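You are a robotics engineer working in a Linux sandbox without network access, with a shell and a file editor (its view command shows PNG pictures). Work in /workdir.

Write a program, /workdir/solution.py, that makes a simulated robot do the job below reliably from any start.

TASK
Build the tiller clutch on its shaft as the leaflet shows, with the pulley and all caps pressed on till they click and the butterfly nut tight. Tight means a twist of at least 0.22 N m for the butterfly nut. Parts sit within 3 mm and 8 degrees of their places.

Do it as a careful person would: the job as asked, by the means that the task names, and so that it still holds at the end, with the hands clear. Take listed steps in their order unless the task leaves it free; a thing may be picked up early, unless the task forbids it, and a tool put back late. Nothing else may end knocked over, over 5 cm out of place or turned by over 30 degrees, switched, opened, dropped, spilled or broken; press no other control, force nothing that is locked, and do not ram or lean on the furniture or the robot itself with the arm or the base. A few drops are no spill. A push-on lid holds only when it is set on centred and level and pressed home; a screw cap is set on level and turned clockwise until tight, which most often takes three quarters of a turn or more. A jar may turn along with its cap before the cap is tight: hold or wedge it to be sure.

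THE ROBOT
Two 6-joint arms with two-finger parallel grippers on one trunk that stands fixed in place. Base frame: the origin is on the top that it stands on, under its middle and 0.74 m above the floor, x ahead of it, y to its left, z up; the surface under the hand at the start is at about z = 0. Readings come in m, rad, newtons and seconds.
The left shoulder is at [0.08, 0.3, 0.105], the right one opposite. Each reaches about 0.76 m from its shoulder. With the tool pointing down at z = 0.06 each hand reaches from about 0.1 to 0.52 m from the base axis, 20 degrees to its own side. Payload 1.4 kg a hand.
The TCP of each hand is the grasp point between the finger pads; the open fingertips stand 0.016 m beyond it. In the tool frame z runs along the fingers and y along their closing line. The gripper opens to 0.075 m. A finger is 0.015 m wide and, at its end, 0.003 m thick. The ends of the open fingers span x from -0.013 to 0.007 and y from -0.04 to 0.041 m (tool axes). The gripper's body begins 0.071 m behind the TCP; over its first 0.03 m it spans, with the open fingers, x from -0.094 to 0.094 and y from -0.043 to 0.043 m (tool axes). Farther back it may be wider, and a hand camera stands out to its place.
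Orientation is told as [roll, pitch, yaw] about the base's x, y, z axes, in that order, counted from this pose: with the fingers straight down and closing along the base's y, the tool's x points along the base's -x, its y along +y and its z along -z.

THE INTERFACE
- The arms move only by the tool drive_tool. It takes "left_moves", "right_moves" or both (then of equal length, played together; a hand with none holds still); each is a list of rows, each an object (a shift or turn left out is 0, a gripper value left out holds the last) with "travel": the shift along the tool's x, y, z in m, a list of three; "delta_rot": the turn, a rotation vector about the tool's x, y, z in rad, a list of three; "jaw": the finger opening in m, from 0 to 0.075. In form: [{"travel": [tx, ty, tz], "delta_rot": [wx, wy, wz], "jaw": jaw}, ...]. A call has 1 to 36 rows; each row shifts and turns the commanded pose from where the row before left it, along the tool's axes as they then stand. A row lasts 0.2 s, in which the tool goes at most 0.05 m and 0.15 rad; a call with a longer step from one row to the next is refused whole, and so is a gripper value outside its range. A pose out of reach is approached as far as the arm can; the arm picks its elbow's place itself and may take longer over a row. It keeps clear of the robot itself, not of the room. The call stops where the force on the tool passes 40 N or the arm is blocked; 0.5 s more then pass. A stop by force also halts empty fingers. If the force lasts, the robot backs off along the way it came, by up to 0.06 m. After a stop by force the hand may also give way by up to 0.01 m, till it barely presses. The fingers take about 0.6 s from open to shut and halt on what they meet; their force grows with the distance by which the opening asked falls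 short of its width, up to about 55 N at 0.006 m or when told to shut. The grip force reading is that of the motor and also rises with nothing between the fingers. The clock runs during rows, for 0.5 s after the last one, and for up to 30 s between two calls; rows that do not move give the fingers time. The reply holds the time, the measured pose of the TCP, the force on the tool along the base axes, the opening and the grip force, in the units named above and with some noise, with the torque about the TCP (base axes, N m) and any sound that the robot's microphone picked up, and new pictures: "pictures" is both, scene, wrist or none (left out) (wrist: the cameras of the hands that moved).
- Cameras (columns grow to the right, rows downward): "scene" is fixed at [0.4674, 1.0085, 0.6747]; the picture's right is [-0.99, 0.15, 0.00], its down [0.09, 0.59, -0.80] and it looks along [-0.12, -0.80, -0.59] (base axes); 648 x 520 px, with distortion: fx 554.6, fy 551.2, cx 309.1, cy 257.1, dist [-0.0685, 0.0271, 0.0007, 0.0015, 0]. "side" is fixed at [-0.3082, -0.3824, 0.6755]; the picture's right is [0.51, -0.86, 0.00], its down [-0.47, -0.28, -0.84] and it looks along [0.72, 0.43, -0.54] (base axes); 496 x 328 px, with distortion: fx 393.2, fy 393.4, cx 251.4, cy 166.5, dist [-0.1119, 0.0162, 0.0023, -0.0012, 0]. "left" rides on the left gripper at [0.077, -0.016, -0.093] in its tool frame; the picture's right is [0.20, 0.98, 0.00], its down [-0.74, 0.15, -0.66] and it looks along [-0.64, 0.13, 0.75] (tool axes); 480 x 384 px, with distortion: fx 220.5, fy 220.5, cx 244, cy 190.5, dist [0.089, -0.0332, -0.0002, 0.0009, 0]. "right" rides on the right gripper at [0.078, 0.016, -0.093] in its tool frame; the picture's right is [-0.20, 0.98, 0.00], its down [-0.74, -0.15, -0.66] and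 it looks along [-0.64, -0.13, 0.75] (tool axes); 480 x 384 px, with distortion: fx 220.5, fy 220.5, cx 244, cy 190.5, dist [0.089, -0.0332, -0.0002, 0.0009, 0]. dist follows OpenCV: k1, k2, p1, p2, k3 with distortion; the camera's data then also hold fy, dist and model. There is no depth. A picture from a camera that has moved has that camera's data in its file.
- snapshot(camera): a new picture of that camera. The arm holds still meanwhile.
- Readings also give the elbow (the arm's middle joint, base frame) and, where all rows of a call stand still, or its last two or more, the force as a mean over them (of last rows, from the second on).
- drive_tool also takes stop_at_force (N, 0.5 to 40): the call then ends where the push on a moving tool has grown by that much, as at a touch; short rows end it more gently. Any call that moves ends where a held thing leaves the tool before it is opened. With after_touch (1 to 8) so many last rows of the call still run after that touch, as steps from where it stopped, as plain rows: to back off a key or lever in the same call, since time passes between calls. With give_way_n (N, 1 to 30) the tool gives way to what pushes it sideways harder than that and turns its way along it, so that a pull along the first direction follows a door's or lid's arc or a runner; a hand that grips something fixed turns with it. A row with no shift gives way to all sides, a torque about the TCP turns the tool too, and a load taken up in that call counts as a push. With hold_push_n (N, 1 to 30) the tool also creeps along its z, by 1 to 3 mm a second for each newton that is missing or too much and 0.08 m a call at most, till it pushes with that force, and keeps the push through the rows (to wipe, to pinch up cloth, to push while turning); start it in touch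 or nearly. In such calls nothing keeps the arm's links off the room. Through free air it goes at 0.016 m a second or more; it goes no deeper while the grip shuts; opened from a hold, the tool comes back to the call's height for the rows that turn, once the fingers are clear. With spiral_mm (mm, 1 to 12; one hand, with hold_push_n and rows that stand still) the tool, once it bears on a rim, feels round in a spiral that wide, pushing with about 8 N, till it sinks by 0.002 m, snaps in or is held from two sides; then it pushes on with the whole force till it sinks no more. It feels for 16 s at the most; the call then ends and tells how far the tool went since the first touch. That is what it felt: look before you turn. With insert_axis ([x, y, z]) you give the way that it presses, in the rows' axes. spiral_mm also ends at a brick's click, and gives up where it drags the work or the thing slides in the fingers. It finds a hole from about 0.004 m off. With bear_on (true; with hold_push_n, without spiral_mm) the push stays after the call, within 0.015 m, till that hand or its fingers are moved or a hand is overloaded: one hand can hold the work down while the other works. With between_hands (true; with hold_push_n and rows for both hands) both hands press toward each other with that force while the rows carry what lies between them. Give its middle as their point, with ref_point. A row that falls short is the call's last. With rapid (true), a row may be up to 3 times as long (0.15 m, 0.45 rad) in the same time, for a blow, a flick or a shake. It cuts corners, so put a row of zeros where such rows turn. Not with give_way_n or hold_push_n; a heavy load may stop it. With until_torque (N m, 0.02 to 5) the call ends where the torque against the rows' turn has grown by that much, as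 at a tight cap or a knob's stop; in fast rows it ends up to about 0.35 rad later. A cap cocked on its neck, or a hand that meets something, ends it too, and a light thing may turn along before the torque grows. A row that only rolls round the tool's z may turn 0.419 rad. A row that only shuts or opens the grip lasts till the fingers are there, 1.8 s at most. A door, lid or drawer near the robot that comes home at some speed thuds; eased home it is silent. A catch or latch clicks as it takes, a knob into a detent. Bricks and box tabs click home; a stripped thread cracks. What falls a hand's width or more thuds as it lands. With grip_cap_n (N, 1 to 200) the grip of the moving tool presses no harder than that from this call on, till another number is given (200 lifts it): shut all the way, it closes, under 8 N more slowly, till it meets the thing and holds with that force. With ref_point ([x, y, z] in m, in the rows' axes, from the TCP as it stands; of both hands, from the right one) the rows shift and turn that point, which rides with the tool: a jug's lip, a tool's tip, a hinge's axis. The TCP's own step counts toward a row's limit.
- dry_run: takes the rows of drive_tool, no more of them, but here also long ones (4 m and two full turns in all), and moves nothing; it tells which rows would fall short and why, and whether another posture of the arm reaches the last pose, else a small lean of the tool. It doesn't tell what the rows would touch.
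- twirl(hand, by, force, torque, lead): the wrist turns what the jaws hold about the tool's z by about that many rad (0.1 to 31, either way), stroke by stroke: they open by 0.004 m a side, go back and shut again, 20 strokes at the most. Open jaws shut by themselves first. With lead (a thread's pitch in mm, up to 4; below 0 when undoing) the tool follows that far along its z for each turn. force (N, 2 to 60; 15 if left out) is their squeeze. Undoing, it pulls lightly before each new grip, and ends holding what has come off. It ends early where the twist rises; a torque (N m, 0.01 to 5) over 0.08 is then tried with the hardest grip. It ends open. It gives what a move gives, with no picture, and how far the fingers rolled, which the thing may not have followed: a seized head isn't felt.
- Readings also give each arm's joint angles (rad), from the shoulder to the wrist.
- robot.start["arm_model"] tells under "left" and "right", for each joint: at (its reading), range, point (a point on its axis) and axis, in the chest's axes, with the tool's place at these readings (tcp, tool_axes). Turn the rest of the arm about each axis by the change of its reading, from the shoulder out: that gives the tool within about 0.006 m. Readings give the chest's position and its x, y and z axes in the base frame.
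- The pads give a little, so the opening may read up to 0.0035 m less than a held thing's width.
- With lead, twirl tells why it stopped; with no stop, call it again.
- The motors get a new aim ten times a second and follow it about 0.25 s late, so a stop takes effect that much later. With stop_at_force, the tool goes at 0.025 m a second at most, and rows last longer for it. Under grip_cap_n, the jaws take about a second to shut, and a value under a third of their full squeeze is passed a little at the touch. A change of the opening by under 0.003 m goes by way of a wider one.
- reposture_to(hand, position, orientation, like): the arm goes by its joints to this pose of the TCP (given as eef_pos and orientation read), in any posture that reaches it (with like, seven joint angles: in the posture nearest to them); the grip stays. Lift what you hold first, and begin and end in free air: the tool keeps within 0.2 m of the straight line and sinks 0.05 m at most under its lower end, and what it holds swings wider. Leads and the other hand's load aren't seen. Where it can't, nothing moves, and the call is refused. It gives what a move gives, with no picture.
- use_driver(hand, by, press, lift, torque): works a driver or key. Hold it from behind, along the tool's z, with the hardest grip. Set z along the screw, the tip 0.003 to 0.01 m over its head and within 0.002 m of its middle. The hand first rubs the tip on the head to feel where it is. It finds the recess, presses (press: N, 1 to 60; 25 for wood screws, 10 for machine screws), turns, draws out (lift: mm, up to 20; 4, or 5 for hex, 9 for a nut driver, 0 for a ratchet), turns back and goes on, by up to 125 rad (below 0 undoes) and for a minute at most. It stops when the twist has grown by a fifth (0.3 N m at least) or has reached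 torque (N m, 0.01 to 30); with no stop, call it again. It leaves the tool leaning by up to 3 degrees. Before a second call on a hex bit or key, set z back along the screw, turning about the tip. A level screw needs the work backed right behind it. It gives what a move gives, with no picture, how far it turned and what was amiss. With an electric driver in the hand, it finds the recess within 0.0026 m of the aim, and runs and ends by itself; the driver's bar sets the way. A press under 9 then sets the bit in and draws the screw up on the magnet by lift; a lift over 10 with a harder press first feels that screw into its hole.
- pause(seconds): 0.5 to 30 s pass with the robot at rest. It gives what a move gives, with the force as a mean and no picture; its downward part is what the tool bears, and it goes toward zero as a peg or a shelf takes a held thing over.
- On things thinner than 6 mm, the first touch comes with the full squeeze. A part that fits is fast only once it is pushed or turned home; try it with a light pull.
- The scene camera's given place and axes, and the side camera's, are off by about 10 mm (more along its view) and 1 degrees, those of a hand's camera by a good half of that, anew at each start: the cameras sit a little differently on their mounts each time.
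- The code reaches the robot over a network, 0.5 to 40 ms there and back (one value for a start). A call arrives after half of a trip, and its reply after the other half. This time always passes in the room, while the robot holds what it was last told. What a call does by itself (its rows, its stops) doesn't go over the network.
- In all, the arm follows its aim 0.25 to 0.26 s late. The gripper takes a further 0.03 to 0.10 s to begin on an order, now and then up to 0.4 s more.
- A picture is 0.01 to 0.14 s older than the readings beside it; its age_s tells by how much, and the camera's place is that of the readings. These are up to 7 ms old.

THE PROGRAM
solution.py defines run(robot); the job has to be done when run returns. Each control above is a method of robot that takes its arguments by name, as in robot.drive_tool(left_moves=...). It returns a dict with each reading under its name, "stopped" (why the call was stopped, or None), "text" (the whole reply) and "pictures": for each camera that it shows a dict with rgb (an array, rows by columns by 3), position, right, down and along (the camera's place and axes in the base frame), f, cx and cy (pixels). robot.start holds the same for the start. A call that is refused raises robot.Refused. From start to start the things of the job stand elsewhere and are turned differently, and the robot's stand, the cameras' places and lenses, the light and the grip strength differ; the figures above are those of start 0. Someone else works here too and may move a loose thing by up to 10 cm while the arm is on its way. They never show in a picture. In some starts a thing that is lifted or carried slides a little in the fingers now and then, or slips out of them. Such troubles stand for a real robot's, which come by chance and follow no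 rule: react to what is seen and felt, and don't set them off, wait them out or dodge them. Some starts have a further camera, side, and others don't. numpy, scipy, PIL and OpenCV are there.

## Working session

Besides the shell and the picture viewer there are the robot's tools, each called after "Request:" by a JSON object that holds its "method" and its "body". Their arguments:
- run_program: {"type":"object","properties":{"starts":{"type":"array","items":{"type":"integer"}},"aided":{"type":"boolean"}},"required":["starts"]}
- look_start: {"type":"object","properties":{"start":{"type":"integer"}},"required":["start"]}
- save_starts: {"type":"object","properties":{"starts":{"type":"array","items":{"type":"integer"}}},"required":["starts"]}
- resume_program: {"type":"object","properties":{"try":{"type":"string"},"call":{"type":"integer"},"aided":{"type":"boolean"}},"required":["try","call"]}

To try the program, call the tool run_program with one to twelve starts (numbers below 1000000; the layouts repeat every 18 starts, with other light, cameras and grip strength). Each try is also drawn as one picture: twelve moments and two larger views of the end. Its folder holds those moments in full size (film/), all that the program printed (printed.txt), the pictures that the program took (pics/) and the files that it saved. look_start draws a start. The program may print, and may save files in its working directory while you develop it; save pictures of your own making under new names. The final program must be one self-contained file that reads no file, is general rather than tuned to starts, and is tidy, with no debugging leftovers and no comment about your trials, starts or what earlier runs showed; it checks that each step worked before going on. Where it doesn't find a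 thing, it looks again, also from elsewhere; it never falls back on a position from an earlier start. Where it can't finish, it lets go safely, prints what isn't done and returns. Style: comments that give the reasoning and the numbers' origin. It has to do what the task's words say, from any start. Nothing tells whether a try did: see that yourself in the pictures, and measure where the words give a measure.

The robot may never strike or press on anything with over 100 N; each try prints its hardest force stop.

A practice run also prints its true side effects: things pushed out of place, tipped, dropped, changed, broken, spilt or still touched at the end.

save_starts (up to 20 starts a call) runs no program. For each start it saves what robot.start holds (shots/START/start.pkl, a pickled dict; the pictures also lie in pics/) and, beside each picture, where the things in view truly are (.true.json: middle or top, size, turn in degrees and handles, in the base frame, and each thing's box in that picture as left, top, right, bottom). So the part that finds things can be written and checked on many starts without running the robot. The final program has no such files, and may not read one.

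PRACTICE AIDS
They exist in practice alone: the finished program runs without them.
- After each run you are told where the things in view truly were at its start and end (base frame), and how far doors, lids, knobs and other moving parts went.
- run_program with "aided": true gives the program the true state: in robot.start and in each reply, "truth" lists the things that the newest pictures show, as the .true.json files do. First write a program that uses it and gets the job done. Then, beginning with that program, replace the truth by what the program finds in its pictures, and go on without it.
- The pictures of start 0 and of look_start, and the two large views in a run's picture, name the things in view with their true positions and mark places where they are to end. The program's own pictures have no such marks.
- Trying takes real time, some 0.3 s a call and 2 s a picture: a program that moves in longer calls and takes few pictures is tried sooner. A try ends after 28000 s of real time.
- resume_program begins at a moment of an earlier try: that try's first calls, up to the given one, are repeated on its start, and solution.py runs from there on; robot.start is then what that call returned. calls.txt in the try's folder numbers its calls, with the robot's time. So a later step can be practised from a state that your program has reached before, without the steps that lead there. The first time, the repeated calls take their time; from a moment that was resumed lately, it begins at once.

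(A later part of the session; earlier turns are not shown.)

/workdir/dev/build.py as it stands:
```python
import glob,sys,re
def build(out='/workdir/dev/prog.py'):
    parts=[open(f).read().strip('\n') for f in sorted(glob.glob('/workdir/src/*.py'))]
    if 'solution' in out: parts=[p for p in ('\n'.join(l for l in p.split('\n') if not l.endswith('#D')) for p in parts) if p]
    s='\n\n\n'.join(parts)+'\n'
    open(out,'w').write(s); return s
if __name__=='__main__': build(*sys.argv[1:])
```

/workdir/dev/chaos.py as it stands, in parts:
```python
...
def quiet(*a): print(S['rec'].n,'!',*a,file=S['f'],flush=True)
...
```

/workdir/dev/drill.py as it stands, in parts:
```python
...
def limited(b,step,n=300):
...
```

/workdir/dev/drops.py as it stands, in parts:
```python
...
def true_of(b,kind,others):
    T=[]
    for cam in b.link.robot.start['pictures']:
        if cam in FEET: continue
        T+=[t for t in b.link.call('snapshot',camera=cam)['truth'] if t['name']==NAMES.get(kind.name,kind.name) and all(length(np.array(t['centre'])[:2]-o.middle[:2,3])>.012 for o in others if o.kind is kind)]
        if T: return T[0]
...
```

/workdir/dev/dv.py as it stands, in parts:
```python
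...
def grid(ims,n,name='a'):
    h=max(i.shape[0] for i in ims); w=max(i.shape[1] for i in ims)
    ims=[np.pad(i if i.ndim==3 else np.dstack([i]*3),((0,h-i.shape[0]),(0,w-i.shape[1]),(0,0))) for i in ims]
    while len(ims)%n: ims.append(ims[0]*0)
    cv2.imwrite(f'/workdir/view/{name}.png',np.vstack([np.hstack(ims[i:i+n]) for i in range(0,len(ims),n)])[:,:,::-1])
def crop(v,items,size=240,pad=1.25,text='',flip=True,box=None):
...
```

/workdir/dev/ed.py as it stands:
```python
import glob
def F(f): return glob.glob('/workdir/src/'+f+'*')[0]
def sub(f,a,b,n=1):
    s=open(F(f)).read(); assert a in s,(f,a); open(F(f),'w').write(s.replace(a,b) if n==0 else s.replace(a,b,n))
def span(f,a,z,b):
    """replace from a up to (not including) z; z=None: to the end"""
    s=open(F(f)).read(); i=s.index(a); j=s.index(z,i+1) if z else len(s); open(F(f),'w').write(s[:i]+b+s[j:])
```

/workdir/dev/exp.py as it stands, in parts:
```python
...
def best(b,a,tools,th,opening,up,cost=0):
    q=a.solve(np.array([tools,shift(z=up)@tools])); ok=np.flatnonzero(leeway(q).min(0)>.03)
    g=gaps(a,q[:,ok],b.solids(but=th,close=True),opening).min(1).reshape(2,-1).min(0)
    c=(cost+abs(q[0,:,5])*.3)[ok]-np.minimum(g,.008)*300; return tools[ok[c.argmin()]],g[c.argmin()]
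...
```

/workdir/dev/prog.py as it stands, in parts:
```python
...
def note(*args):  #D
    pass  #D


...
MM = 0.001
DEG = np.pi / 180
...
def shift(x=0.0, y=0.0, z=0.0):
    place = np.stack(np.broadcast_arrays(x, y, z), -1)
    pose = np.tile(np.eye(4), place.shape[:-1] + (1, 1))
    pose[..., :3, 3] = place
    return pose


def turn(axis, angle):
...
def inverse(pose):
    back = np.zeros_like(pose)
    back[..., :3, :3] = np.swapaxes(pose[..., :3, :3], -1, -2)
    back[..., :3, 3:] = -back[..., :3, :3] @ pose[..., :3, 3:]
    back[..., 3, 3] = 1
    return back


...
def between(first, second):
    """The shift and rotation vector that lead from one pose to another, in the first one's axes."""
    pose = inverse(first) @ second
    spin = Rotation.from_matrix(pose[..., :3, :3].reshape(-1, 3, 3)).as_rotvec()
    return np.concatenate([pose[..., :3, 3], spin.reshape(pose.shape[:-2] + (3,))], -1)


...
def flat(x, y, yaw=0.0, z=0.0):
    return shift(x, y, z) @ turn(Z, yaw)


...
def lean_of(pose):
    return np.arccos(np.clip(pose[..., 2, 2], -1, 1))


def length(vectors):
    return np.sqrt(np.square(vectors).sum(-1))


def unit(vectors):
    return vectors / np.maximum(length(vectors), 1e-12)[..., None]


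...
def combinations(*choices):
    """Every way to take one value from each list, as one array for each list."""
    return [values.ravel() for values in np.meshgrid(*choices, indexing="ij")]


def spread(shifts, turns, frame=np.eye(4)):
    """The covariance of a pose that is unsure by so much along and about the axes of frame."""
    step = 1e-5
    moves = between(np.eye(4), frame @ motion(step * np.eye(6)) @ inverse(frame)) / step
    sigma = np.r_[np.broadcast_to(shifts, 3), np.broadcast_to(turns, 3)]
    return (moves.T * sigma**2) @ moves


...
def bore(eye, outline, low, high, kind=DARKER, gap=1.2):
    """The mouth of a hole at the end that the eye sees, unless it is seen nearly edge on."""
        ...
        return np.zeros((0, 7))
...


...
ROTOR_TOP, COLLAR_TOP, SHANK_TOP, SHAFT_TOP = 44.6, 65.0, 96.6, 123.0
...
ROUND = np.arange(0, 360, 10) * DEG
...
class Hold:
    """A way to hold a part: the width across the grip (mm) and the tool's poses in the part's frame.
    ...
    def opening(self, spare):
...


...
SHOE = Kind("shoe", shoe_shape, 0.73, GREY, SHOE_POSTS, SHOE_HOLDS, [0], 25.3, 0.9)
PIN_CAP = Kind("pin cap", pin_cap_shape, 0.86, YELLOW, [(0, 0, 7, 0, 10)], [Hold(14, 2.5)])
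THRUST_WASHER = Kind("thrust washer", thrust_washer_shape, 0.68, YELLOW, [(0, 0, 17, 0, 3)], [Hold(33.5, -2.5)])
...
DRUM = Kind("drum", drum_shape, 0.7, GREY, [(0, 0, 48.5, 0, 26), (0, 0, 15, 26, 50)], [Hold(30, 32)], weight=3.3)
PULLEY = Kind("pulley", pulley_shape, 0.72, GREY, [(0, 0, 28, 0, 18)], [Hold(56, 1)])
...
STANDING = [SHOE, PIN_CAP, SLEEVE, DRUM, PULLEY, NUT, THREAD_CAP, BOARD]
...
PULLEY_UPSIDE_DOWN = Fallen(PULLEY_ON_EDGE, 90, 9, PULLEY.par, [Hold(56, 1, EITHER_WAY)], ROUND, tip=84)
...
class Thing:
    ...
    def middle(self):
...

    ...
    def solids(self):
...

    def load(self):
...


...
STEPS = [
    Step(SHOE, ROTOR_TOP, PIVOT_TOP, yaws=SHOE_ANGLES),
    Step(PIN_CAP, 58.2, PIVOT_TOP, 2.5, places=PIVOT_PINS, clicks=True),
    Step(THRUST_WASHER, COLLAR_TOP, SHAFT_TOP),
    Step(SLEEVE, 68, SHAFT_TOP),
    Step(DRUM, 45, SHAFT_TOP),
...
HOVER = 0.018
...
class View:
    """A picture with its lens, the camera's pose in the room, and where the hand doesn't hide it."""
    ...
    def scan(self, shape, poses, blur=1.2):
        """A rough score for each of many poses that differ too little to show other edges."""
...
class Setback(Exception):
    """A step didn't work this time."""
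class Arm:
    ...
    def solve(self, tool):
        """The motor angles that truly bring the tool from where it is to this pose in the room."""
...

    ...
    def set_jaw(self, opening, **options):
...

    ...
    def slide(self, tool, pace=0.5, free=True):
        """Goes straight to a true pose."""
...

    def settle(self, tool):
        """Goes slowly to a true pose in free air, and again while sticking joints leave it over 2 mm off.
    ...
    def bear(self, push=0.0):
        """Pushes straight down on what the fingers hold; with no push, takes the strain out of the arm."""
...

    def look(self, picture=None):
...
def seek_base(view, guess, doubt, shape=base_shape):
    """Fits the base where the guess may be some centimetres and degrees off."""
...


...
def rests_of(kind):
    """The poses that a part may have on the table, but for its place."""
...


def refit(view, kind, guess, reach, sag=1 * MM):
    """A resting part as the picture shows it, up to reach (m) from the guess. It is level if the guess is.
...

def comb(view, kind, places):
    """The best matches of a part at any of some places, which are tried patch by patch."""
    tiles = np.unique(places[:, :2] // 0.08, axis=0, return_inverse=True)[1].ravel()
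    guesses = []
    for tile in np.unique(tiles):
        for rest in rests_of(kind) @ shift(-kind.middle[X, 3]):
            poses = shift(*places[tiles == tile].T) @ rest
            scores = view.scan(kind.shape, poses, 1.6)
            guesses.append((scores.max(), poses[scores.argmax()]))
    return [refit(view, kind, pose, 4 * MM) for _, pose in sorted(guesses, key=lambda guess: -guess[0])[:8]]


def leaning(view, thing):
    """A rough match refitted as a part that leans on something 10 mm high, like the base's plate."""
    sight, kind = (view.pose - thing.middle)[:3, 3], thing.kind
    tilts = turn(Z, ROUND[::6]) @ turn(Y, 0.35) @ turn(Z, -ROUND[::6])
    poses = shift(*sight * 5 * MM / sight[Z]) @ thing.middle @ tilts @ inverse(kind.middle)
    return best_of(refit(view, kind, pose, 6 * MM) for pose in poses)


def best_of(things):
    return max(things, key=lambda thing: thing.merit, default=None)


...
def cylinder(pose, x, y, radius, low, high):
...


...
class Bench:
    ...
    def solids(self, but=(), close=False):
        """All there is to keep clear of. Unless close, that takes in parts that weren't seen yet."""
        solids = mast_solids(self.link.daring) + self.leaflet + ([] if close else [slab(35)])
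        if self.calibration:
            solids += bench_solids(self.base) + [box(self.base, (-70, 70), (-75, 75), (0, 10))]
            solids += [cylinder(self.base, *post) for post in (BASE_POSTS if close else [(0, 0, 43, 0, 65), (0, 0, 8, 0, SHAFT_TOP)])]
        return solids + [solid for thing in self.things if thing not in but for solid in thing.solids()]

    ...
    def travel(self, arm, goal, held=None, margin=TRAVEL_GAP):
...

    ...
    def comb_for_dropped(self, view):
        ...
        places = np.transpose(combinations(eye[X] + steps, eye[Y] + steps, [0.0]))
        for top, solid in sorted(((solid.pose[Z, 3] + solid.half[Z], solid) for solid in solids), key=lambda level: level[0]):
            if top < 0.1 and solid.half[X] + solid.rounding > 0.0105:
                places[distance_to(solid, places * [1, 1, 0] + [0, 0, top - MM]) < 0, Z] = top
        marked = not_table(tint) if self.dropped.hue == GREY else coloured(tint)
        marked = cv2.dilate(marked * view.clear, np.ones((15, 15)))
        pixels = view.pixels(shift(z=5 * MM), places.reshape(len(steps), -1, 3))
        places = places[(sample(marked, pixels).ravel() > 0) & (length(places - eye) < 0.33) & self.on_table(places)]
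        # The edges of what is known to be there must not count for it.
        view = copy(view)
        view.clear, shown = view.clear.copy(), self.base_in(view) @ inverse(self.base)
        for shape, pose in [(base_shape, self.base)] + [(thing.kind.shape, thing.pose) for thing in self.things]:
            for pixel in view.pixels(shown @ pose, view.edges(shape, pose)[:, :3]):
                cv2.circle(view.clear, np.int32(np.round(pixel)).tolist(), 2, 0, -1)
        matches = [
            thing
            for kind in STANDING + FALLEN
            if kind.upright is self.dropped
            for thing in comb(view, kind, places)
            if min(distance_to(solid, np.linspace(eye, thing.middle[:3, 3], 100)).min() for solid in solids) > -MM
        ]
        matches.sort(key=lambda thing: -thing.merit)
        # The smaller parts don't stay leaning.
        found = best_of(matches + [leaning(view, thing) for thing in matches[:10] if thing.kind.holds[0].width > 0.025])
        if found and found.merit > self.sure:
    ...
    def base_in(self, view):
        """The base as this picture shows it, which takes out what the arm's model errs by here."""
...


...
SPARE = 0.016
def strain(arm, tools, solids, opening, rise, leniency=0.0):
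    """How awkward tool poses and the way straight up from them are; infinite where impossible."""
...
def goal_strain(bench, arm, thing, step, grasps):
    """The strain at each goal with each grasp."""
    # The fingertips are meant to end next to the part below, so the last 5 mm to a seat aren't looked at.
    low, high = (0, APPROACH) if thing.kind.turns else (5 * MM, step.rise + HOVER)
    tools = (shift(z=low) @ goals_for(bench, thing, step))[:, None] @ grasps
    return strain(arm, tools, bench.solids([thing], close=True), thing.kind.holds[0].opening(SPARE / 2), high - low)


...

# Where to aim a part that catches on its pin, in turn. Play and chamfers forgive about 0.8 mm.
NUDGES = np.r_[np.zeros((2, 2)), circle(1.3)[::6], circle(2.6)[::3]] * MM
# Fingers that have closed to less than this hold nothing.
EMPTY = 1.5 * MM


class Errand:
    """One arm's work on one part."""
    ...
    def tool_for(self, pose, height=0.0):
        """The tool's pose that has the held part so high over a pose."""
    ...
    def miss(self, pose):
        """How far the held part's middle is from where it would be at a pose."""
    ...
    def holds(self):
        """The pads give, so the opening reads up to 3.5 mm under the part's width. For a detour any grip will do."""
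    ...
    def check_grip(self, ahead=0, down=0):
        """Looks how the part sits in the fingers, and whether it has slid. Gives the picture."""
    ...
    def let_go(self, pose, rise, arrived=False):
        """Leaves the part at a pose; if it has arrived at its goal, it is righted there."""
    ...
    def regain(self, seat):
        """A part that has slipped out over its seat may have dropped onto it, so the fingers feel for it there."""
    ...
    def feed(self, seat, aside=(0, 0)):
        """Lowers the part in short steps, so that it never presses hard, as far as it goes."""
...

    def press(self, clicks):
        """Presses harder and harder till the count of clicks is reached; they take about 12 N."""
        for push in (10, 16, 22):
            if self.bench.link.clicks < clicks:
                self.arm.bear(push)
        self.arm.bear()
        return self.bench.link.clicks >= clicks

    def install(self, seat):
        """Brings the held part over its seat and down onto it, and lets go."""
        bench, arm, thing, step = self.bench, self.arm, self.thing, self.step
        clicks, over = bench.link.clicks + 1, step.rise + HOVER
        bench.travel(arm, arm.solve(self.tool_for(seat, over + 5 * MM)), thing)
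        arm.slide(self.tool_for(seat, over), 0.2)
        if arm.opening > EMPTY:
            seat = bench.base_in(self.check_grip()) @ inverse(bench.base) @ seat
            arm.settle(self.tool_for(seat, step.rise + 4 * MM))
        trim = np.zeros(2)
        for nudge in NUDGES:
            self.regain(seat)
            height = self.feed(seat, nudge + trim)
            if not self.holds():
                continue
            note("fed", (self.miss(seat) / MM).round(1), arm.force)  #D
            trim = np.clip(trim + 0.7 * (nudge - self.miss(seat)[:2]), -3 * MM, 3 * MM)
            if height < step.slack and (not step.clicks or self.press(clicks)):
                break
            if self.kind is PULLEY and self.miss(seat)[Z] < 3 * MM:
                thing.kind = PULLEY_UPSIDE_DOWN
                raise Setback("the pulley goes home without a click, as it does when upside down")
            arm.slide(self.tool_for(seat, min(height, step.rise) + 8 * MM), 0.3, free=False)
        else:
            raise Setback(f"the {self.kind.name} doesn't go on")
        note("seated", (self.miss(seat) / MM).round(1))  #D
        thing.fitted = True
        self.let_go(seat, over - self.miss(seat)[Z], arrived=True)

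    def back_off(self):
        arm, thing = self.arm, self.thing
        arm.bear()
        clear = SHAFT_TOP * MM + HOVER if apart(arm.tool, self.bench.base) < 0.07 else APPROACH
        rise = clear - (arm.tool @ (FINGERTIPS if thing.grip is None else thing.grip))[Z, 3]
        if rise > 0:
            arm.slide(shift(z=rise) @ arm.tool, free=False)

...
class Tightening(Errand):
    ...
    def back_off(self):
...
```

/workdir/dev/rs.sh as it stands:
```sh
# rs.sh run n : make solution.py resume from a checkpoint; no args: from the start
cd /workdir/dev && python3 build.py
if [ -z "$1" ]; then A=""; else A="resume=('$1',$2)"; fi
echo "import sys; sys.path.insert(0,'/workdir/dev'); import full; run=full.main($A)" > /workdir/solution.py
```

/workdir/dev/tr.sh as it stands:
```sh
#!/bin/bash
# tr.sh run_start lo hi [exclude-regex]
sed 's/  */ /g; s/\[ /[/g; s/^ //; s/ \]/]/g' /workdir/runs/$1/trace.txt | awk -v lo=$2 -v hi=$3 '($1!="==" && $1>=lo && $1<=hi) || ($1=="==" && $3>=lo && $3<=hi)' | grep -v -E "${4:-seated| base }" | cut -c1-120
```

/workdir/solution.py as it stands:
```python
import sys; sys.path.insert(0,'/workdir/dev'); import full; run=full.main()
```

```bash
cd /workdir/dev && python3 - <<'E'
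from ed import *
span('85','# Where to aim a part that catches','# Fingers that have closed','''# Where to aim a part that catches on its pin, in turn. Play and chamfers forgive about 0.8 mm.
# Along x, which is the camera's line of sight, the part's place in the fingers is the least sure.
LATTICE = np.array([(1.3 * (i + j / 2), 1.13 * j) for i in range(-4, 5) for j in range(-2, 3)]) * MM
NUDGES = LATTICE[np.argsort(length(LATTICE * [0.6, 1]), kind="stable")[[0, *range(21)]]]
''')
span('85','    def press(self, clicks):','    def back_off(self):','''    def press(self, clicks):
        """Presses harder and harder till the count of clicks is reached; they take about 12 N.

        The count has to stand with the fingers open. If it doesn't, they take the part a little
        higher and press again, since their tips may have borne on what lies below it.
        """
        arm, thing, link = self.arm, self.thing, self.bench.link
        for higher in (1.5 * MM, 2.5 * MM, 0):
            for push in (10, 16, 22):
                if link.clicks < clicks:
                    arm.bear(push)
            # Some push stays, as fingers that lift or twist a clicked part pop it off.
            arm.bear(3)
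            pose = arm.tool @ thing.grip
            arm.set_jaw(self.hold.opening(SPARE / 2))
            if link.clicks >= clicks:
                return True
            arm.slide(shift(z=(pose @ self.grasp - arm.tool)[Z, 3] + higher) @ arm.tool, 0.15, free=False)
            arm.set_jaw(0)
            thing.grip = inverse(arm.tool) @ pose
            note("regrip", (between(pose @ self.grasp, arm.tool)[:3] / MM).round(1), arm.opening)  #D
        return False

    def bring_over(self, seat):
        """Takes the held part to just over the top of its pin. Gives the seat as it shows from there."""
        bench, arm, over = self.bench, self.arm, self.step.rise + HOVER
        try:
            bench.travel(arm, arm.solve(self.tool_for(seat, over + 5 * MM)), self.thing)
            arm.slide(self.tool_for(seat, over), 0.2)
            seat = bench.base_in(self.check_grip()) @ inverse(bench.base) @ seat
            arm.settle(self.tool_for(seat, self.step.rise + 4 * MM))
        except Setback:
            # Only a part that has slipped out right over its seat is still felt for there.
            arm.bear()
            if arm.opening > EMPTY or length(self.miss(seat)[:2]) > 8 * MM:
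                raise
        return seat

    def install(self, seat):
        """Brings the held part over its seat and down onto it, and lets go."""
        arm, thing, step = self.arm, self.thing, self.step
        clicks, seat, trim, presses = self.bench.link.clicks + 1, self.bring_over(seat), np.zeros(2), 0
        for nudge in NUDGES @ seat[:2, :2].T:
            self.regain(seat)
            height = self.feed(seat, nudge + trim)
            if not self.holds():
                continue
            note("fed", (self.miss(seat) / MM).round(1), arm.force)  #D
            trim = np.clip(trim + 0.7 * (nudge - self.miss(seat)[:2]), -3 * MM, 3 * MM)
            if height < step.slack:
                if not step.clicks or self.press(clicks):
                    break
                presses += 1
            if presses == 2:
                if self.kind is PULLEY and self.miss(seat)[Z] < 3 * MM:
                    thing.kind = PULLEY_UPSIDE_DOWN
                raise Setback(f"the {self.kind.name} doesn't click")
            arm.slide(self.tool_for(seat, min(height, step.rise) + 8 * MM), 0.3, free=False)
        else:
            raise Setback(f"the {self.kind.name} doesn't go on")
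        note("seated", (self.miss(seat) / MM).round(1))  #D
        thing.fitted = True
        self.let_go(seat, step.rise + HOVER - self.miss(seat)[Z], arrived=True)

''')
sub('80','''    return strain(arm, tools, bench.solids([thing], close=True), thing.kind.holds[0].opening(SPARE / 2), high - low)
''','''    cost = strain(arm, tools, bench.solids([thing], close=True), thing.kind.holds[0].opening(SPARE / 2), high - low)
    # Tipped by over 0.6 rad, the camera sees the held part almost edge on, and misjudges its distance by 3 mm or so.
    return cost if thing.kind.turns else cost + 75 * np.maximum(np.pi - lean_of(tools) - 0.6, 0)
''')
sub('27','[Hold(14, 2.5)])','[Hold(14, 3)])')
sub('55','''def best_of(things):''','''def slumped_drums(view, base):
    """The best matches of a drum that has fallen onto the base, which tips it away from the shaft.

    Its rim then stands on the plate or on the shoes, or it hangs on the shaft, or the shaft is in its bore.
    """
    out, aside, rise = combinations(np.arange(0, 116, 4), (-8, -3, 3, 8), (-4, 0, 4))
    threaded = base @ shift(z=np.arange(ROTOR_TOP, SHAFT_TOP - 20, 2) * MM)
    families = [threaded]
    for heading, tip in zip(*combinations(ROUND[::2], np.arange(10, 70, 10) * DEG)):
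        on_rim = 48.5 * np.sin(tip) + 25 * np.cos(tip)
        for z, able in ((on_rim + 4, out > 50), (on_rim + 58, out < 40), (SHAFT_TOP - out * np.tan(tip), out < 45)):
            places = shift(out * MM, aside * MM, (z + rise) * MM)[able]
            families.append(base @ turn(Z, heading) @ places @ turn(Y, tip) @ inverse(DRUM.middle))
    return [refit(view, DRUM, pose, 4 * MM) for pose in likeliest(view, DRUM, families)]


def best_of(things):''')
span('55','def comb(view','def leaning(','''def likeliest(view, kind, families):
    """Out of families of like poses: the best pose of each of the eight best."""
    scores = [view.scan(kind.shape, poses, 1.6) for poses in families]
    return [families[i][scores[i].argmax()] for i in np.argsort([-score.max() for score in scores])[:8]]


def comb(view, kind, places):
    """The best matches of a part at any of some places, which are tried patch by patch."""
    tiles = np.unique(places[:, :2] // 0.08, axis=0, return_inverse=True)[1].ravel()
    rests = rests_of(kind) @ shift(-kind.middle[X, 3])
    families = [shift(*places[tiles == tile].T) @ rest for tile in np.unique(tiles) for rest in rests]
    return [refit(view, kind, pose, 4 * MM) for pose in likeliest(view, kind, families)]


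''')
sub('70','''        # The edges of what is known to be there must not count for it.
''','''        matches = slumped_drums(view, self.base) if self.dropped is DRUM else []
        # The edges of what is known to be there must not count for it.
''')
sub('70','''        matches = [
            thing
            for kind in STANDING''','''        matches += [
            thing
            for kind in STANDING''')
sub('70','''        return solids + [solid for thing in self.things if thing not in but''','''        if self.dropped is DRUM and not close and all(thing.kind is not DRUM for thing in self.things):
            solids.append(cylinder(self.base, 0, 0, 85, 0, SHAFT_TOP + 30))
        return solids + [solid for thing in self.things if thing not in but''')
E
cat > t72.py <<'E'
from dv import *
import sys
ims=[]
base=flat(.305,.05,0)
for f in sorted(glob.glob('/workdir/runs/050_start119/pics/*.png'))[-48:][:12]:
    p=json.load(open(f[:-4]+'.json')); p['rgb']=cv2.imread(f)[:,:,::-1]; v=View(p)
    fit=seek_base(v,base,spread(.01,3*DEG,inverse(base)@v.pose)); v.pose=base@inverse(fit.pose)@v.pose
    t=time.time(); th=best_of(slumped_drums(v,base)); print(f[-13:],round(fit.score,2),round(th.merit,2),th.middle[:3,3]*1000,round(lean_of(th.pose)/DEG),round(time.time()-t,1))
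    ims.append(crop(v,[(DRUM.shape,th.pose)],200,1.6,f'{th.merit:.2f}'))
grid(ims,6)
E
python3 t72.py
```

```text
/296_left.png 0.36 0.71 [282.91 -25.82  49.57] 44 1.8
/299_left.png 0.42 0.38 [284.53   0.06  50.54] 28 1.7
/303_left.png 0.2 0.36 [287.33   0.3  104.22] 23 1.7
/306_left.png 0.35 0.43 [313.25  41.19 117.35] 19 1.7
310_right.png 0.33 0.43 [329.12  81.5   80.18] 13 1.6
/315_left.png 0.0 0.02 [340.53 160.48  48.05] 37 1.7
319_right.png 0.0 0.0 [305.   50.   69.6] 0 1.6
322_right.png 0.28 0.3 [308.95 122.35  49.61] 46 1.8
/326_left.png 0.41 0.9 [284.31 -27.7   47.95] 43 1.7
331_right.png 0.2 0.86 [277.57 -11.67  65.95] 47 1.7
/335_left.png 0.16 0.21 [242.59 136.08  61.99] 61 1.7
339_right.png 0.24 0.43 [322.46  88.25  52.1 ] 30 1.8
```

View /workdir/view/a.png

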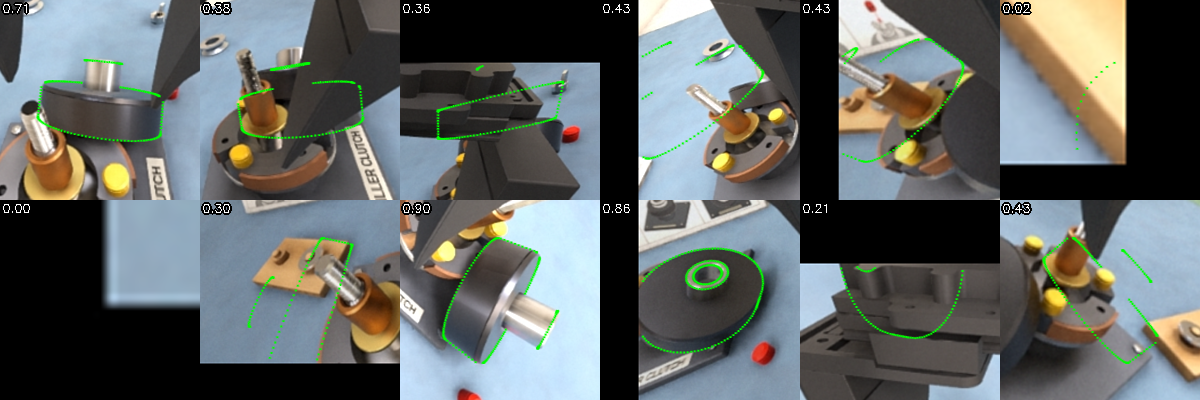

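```bash
cd /workdir/dev && cat > drill2.py <<'E'
from drill import *
def make(offs,stepi=4,n=330):
  def body(b):
    prog.print=quiet; todo=list(offs); over=Errand.bring_over; rng=np.random.default_rng(offs[0])
    def f(self,seat):
        if not todo: return over(self,seat)
        r=todo.pop(0); arm=self.arm; d=unit((self.thing.pose-seat)[:2,3]+rng.normal(size=2)*.03)*r*MM
        b.travel(arm,arm.solve(shift(*d)@self.tool_for(seat,self.step.rise+HOVER+5*MM)),self.thing)
        arm.set_jaw(arm.opening+.008); arm.set_jaw(0); arm.look()
        x=true_of(b,self.kind.upright,[t for t in b.things if t is not self.thing]); s=x and f"r{round(length(x['centre'][:2]-b.base[:2,3])*1000)} z{round(x['centre'][2]*1000)} t{x['tilt']}"
        quiet('DROPPED',r,s,x and x['centre']); print(S['rec'].n,r,s,end='; ')
        raise Setback('emul')
    Errand.bring_over=f
    try: limited(b,STEPS[stepi],n)
    finally: Errand.bring_over=over
  return body
E
python3 build.py; echo "import sys; sys.path.insert(0,'/workdir/dev'); import full,drill2; run=full.main(resume=('051_start119',229),body=drill2.make([75,55,35,15]))" > /workdir/solution.py
```

```text
(no output)
```

Request:
{"method": "resume_program", "body": {"try": "051_start119", "call": 229, "aided": true}}

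```text
start 119: the program ran to its end; ended at 1082 s after 255 calls; force stops 0; side effects: none; picture: runs/052_start119/film.png
truly, at the start (base frame, m): clutch shoe middle [0.196, 0.214, 0.007], turned -21.0 degrees; clutch shoe middle [0.432, 0.045, 0.007], turned 177.0 degrees; clutch shoe middle [0.232, 0.436, 0.007], turned -96.0 degrees; thrust washer middle [0.398, 0.227, 0.023], turned -104.0 degrees; bearing sleeve middle [0.422, -0.181, 0.014], turned 136.0 degrees; clutch drum middle [0.309, -0.168, 0.025], turned -88.0 degrees; top washer middle [0.385, 0.173, 0.023], turned -104.0 degrees; pin cap middle [0.251, 0.325, 0.005], turned 177.0 degrees; pin cap middle [0.332, 0.314, 0.005], turned 143.0 degrees; pin cap middle [0.181, 0.136, 0.005], turned 150.0 degrees; belt pulley middle [0.424, -0.274, 0.009], turned -19.0 degrees; butterfly nut middle [0.211, -0.202, 0.011], turned 60.0 degrees; thread cap middle [0.219, -0.065, 0.007], turned 87.0 degrees; washer peg board middle [0.391, 0.2, 0.014], turned -104.0 degrees; clutch leaflet middle [0.594, 0.173, 0.133], turned -94.0 degrees
truly, at the end (base frame, m): clutch shoe middle [0.281, 0.033, 0.052], turned -145.0 degrees; clutch shoe middle [0.332, 0.038, 0.052], turned -26.0 degrees; clutch shoe middle [0.302, 0.08, 0.052], turned 95.0 degrees; thrust washer middle [0.305, 0.05, 0.068], turned -152.0 degrees; bearing sleeve middle [0.305, 0.05, 0.083], turned 164.0 degrees; clutch drum middle [0.387, -0.134, 0.025], turned -111.0 degrees; top washer middle [0.385, 0.173, 0.023], turned -104.0 degrees; pin cap middle [0.272, 0.05, 0.063], turned 9.0 degrees; pin cap middle [0.321, 0.021, 0.063], turned 105.0 degrees; pin cap middle [0.321, 0.079, 0.063], turned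 -147.0 degrees; belt pulley middle [0.424, -0.274, 0.009], turned -19.0 degrees; butterfly nut middle [0.211, -0.202, 0.011], turned 60.0 degrees; thread cap middle [0.219, -0.065, 0.007], turned 87.0 degrees; washer peg board middle [0.391, 0.2, 0.014], turned -104.0 degrees; clutch leaflet middle [0.594, 0.173, 0.133], turned -94.0 degrees
242 75 None; 276 55 None; 310 35 None; drum FAIL 229 484 no drum i;
```

```bash
cd /workdir/dev; bash tr.sh 052_start119 229 500 | grep -v " wide " | cut -c1-110 | head -60; cat drops.py | head -12; cat pv.py
```

```text
229 plan drum right 3.0 0.4 [0.3 -0.17] 
233 confirm [3.9 -0. 0. 0. 0. -0.2] 1.11 T[309 -168 25] y-88 t0
236 closed [1. 0.2 1.9] 0.0296 T[309 -168 25] y-88 t0
238 grip [-0.7 -0.2 -0.2 -0.2 0.4 0.2] 0.69 T[305 -171 70] y-88 t0
242 ! DROPPED 75 None None
242 ! Trying again, as emul.
243 ! search [0.3 0.01] ['drum']
247 ! search [0.39 0.19] ['drum']
250 ! search [0.36 0.08] ['drum']
253 ! search [0.18 0.14] ['drum']
256 ! search [0.35 0.08] ['drum']
259 ! search [0.3 0.01] ['drum']
262 comb [-0. 0. 0. 0. 0. 0.] 0.81 T[315 -22 52] y-40 t47
262 plan drum right 4.5 0.5 [0.31 -0.01] 
267 confirm [-3.9 0.6 0. -0.1 -0.5 0.8] 0.92 T[315 -22 52] y-40 t47
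270 closed [0.4 -0.2 0.7] 0.0294 T[315 -22 52] y-40 t47
272 grip [-0.3 0.2 0.8 0.1 0.1 -0.] 0.7 T[308 -27 93] y-41 t46
276 ! DROPPED 55 None None
276 ! Trying again, as emul.
277 ! search [0.31 0.] ['drum']
281 ! search [0.35 0.08] ['drum']
284 ! search [0.25 0.04] ['drum']
287 ! search [0.39 0.19] ['drum']
290 ! search [0.28 0.12] ['drum']
293 ! search [0.22 -0.06] ['drum']
297 comb [0. 0. 0. 0. 0. 0.] 1.0 T[310 -20 53] y49 t46
297 plan drum right 5.7 0.5 [0.31 -0.] 
301 confirm [1.2 0. 0.5 0.5 1.5 -2.1] 0.86 T[310 -20 53] y49 t46
304 closed [-0.1 0.2 0.1] 0.0296 T[310 -19 53] y49 t46
306 grip [-0.8 -0.4 1.2 -0.4 -0. 0.1] 0.68 T[305 -26 92] y49 t45
310 ! DROPPED 35 None None
310 ! Trying again, as emul.
311 ! search [0.31 0.] ['drum']
315 ! search [0.34 0.09] ['drum']
318 ! search [0.27 0.07] ['drum']
321 ! search [0.39 0.19] ['drum']
324 ! search [0.37 0.01] ['drum']
327 ! search [0.22 -0.06] ['drum']
331 ! search [0.21 -0.2] ['drum']
334 ! search [0.39 -0.12] ['drum']
337 ! search [0.42 -0.25] ['drum']
340 ! search [0.24 0.02] ['drum']
345 ! search [0.28 0.13] ['drum']
348 ! search [0.46 -0.08] ['drum']
352 ! search [0.4 -0.18] ['drum']
355 ! search [0.34 0.01] ['drum']
359 ! search [0.62 -0.11] ['drum']
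363 ! search [0.36 0.1] ['drum']
367 ! search [-0.06 0.1] ['drum']
370 ! search [0.39 0.19] ['drum']
373 ! search [0.24 0.35] ['drum']
376 ! search [0.22 -0.06] ['drum']
379 ! search [0.21 -0.21] ['drum']
383 ! search [0.39 -0.05] ['drum']
386 ! search [0.42 -0.25] ['drum']
389 ! search [0.54 -0.05] ['drum']
392 ! search [0.47 -0.01] ['drum']
395 ! search [0.28 0.06] ['drum']
399 ! search [0.65 -0.23] ['drum']
404 ! search [0.38 -0.12] ['drum']
from full import *
import full
def slip_in_next(arm,rng):
    """the next drive of several rows opens the jaws on the way"""
    link=arm.link; call=Link.call
    def once(name,**k):
        rows=k.get(arm.side+'_moves',[])
        if name!='drive_tool' or len(rows)<4: return call(link,name,**k)
        del link.call; i=rng.integers(0,len(rows)); w=min(arm.opening+.007,.075)
        for r in rows[i:]: r['jaw']=w
        del rows[i+3:]
        call(link,name,**k); r=dict(call(link,name,**{arm.side+'_moves':[dict(jaw=0.)]*3}))
from dv import *
# pv.py run start n...   show snapshots by call number
L={r.get('n'):r for r in log(int(sys.argv[1]),sys.argv[2])}; ims=[]
for n in map(int,sys.argv[3:]):
    while L[n]['name']!='snapshot': n+=1
    c=L[n]['args']['camera']; im=np.ascontiguousarray(np.uint8(L[n]['pictures'][c]['rgb'])[::-1,::-1] if c in FEET else L[n]['pictures'][c]['rgb']); cv2.putText(im,f'{n} {c}',(4,16),0,.5,(255,255,0)); ims.append(im)
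grid(ims,min(3,len(ims)))
```

View /workdir/runs/052_start119/film.png

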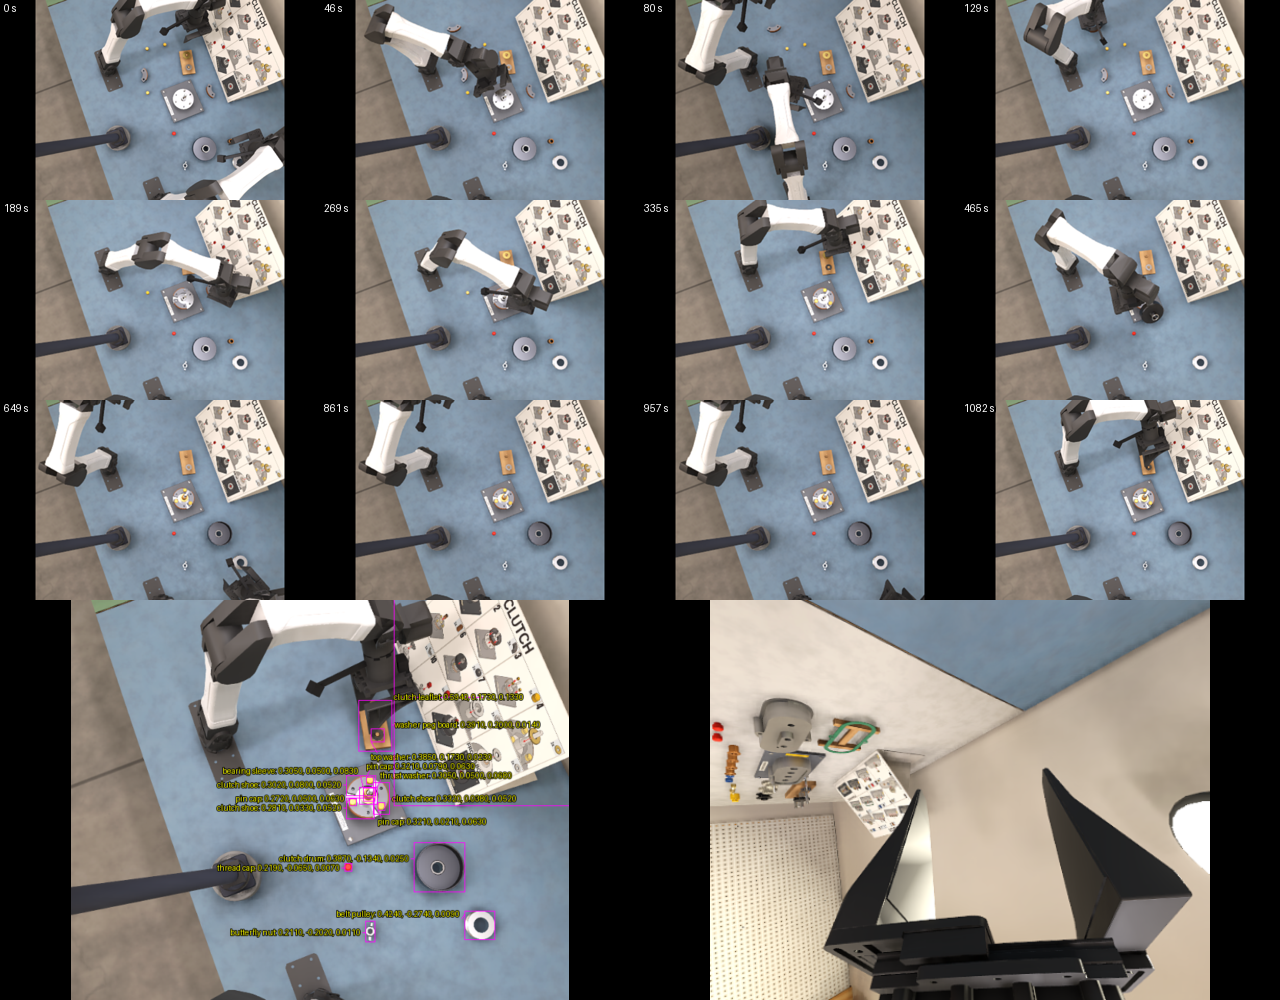

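```bash
cd /workdir && bash dev/rs.sh
```

```text
(no output)
```

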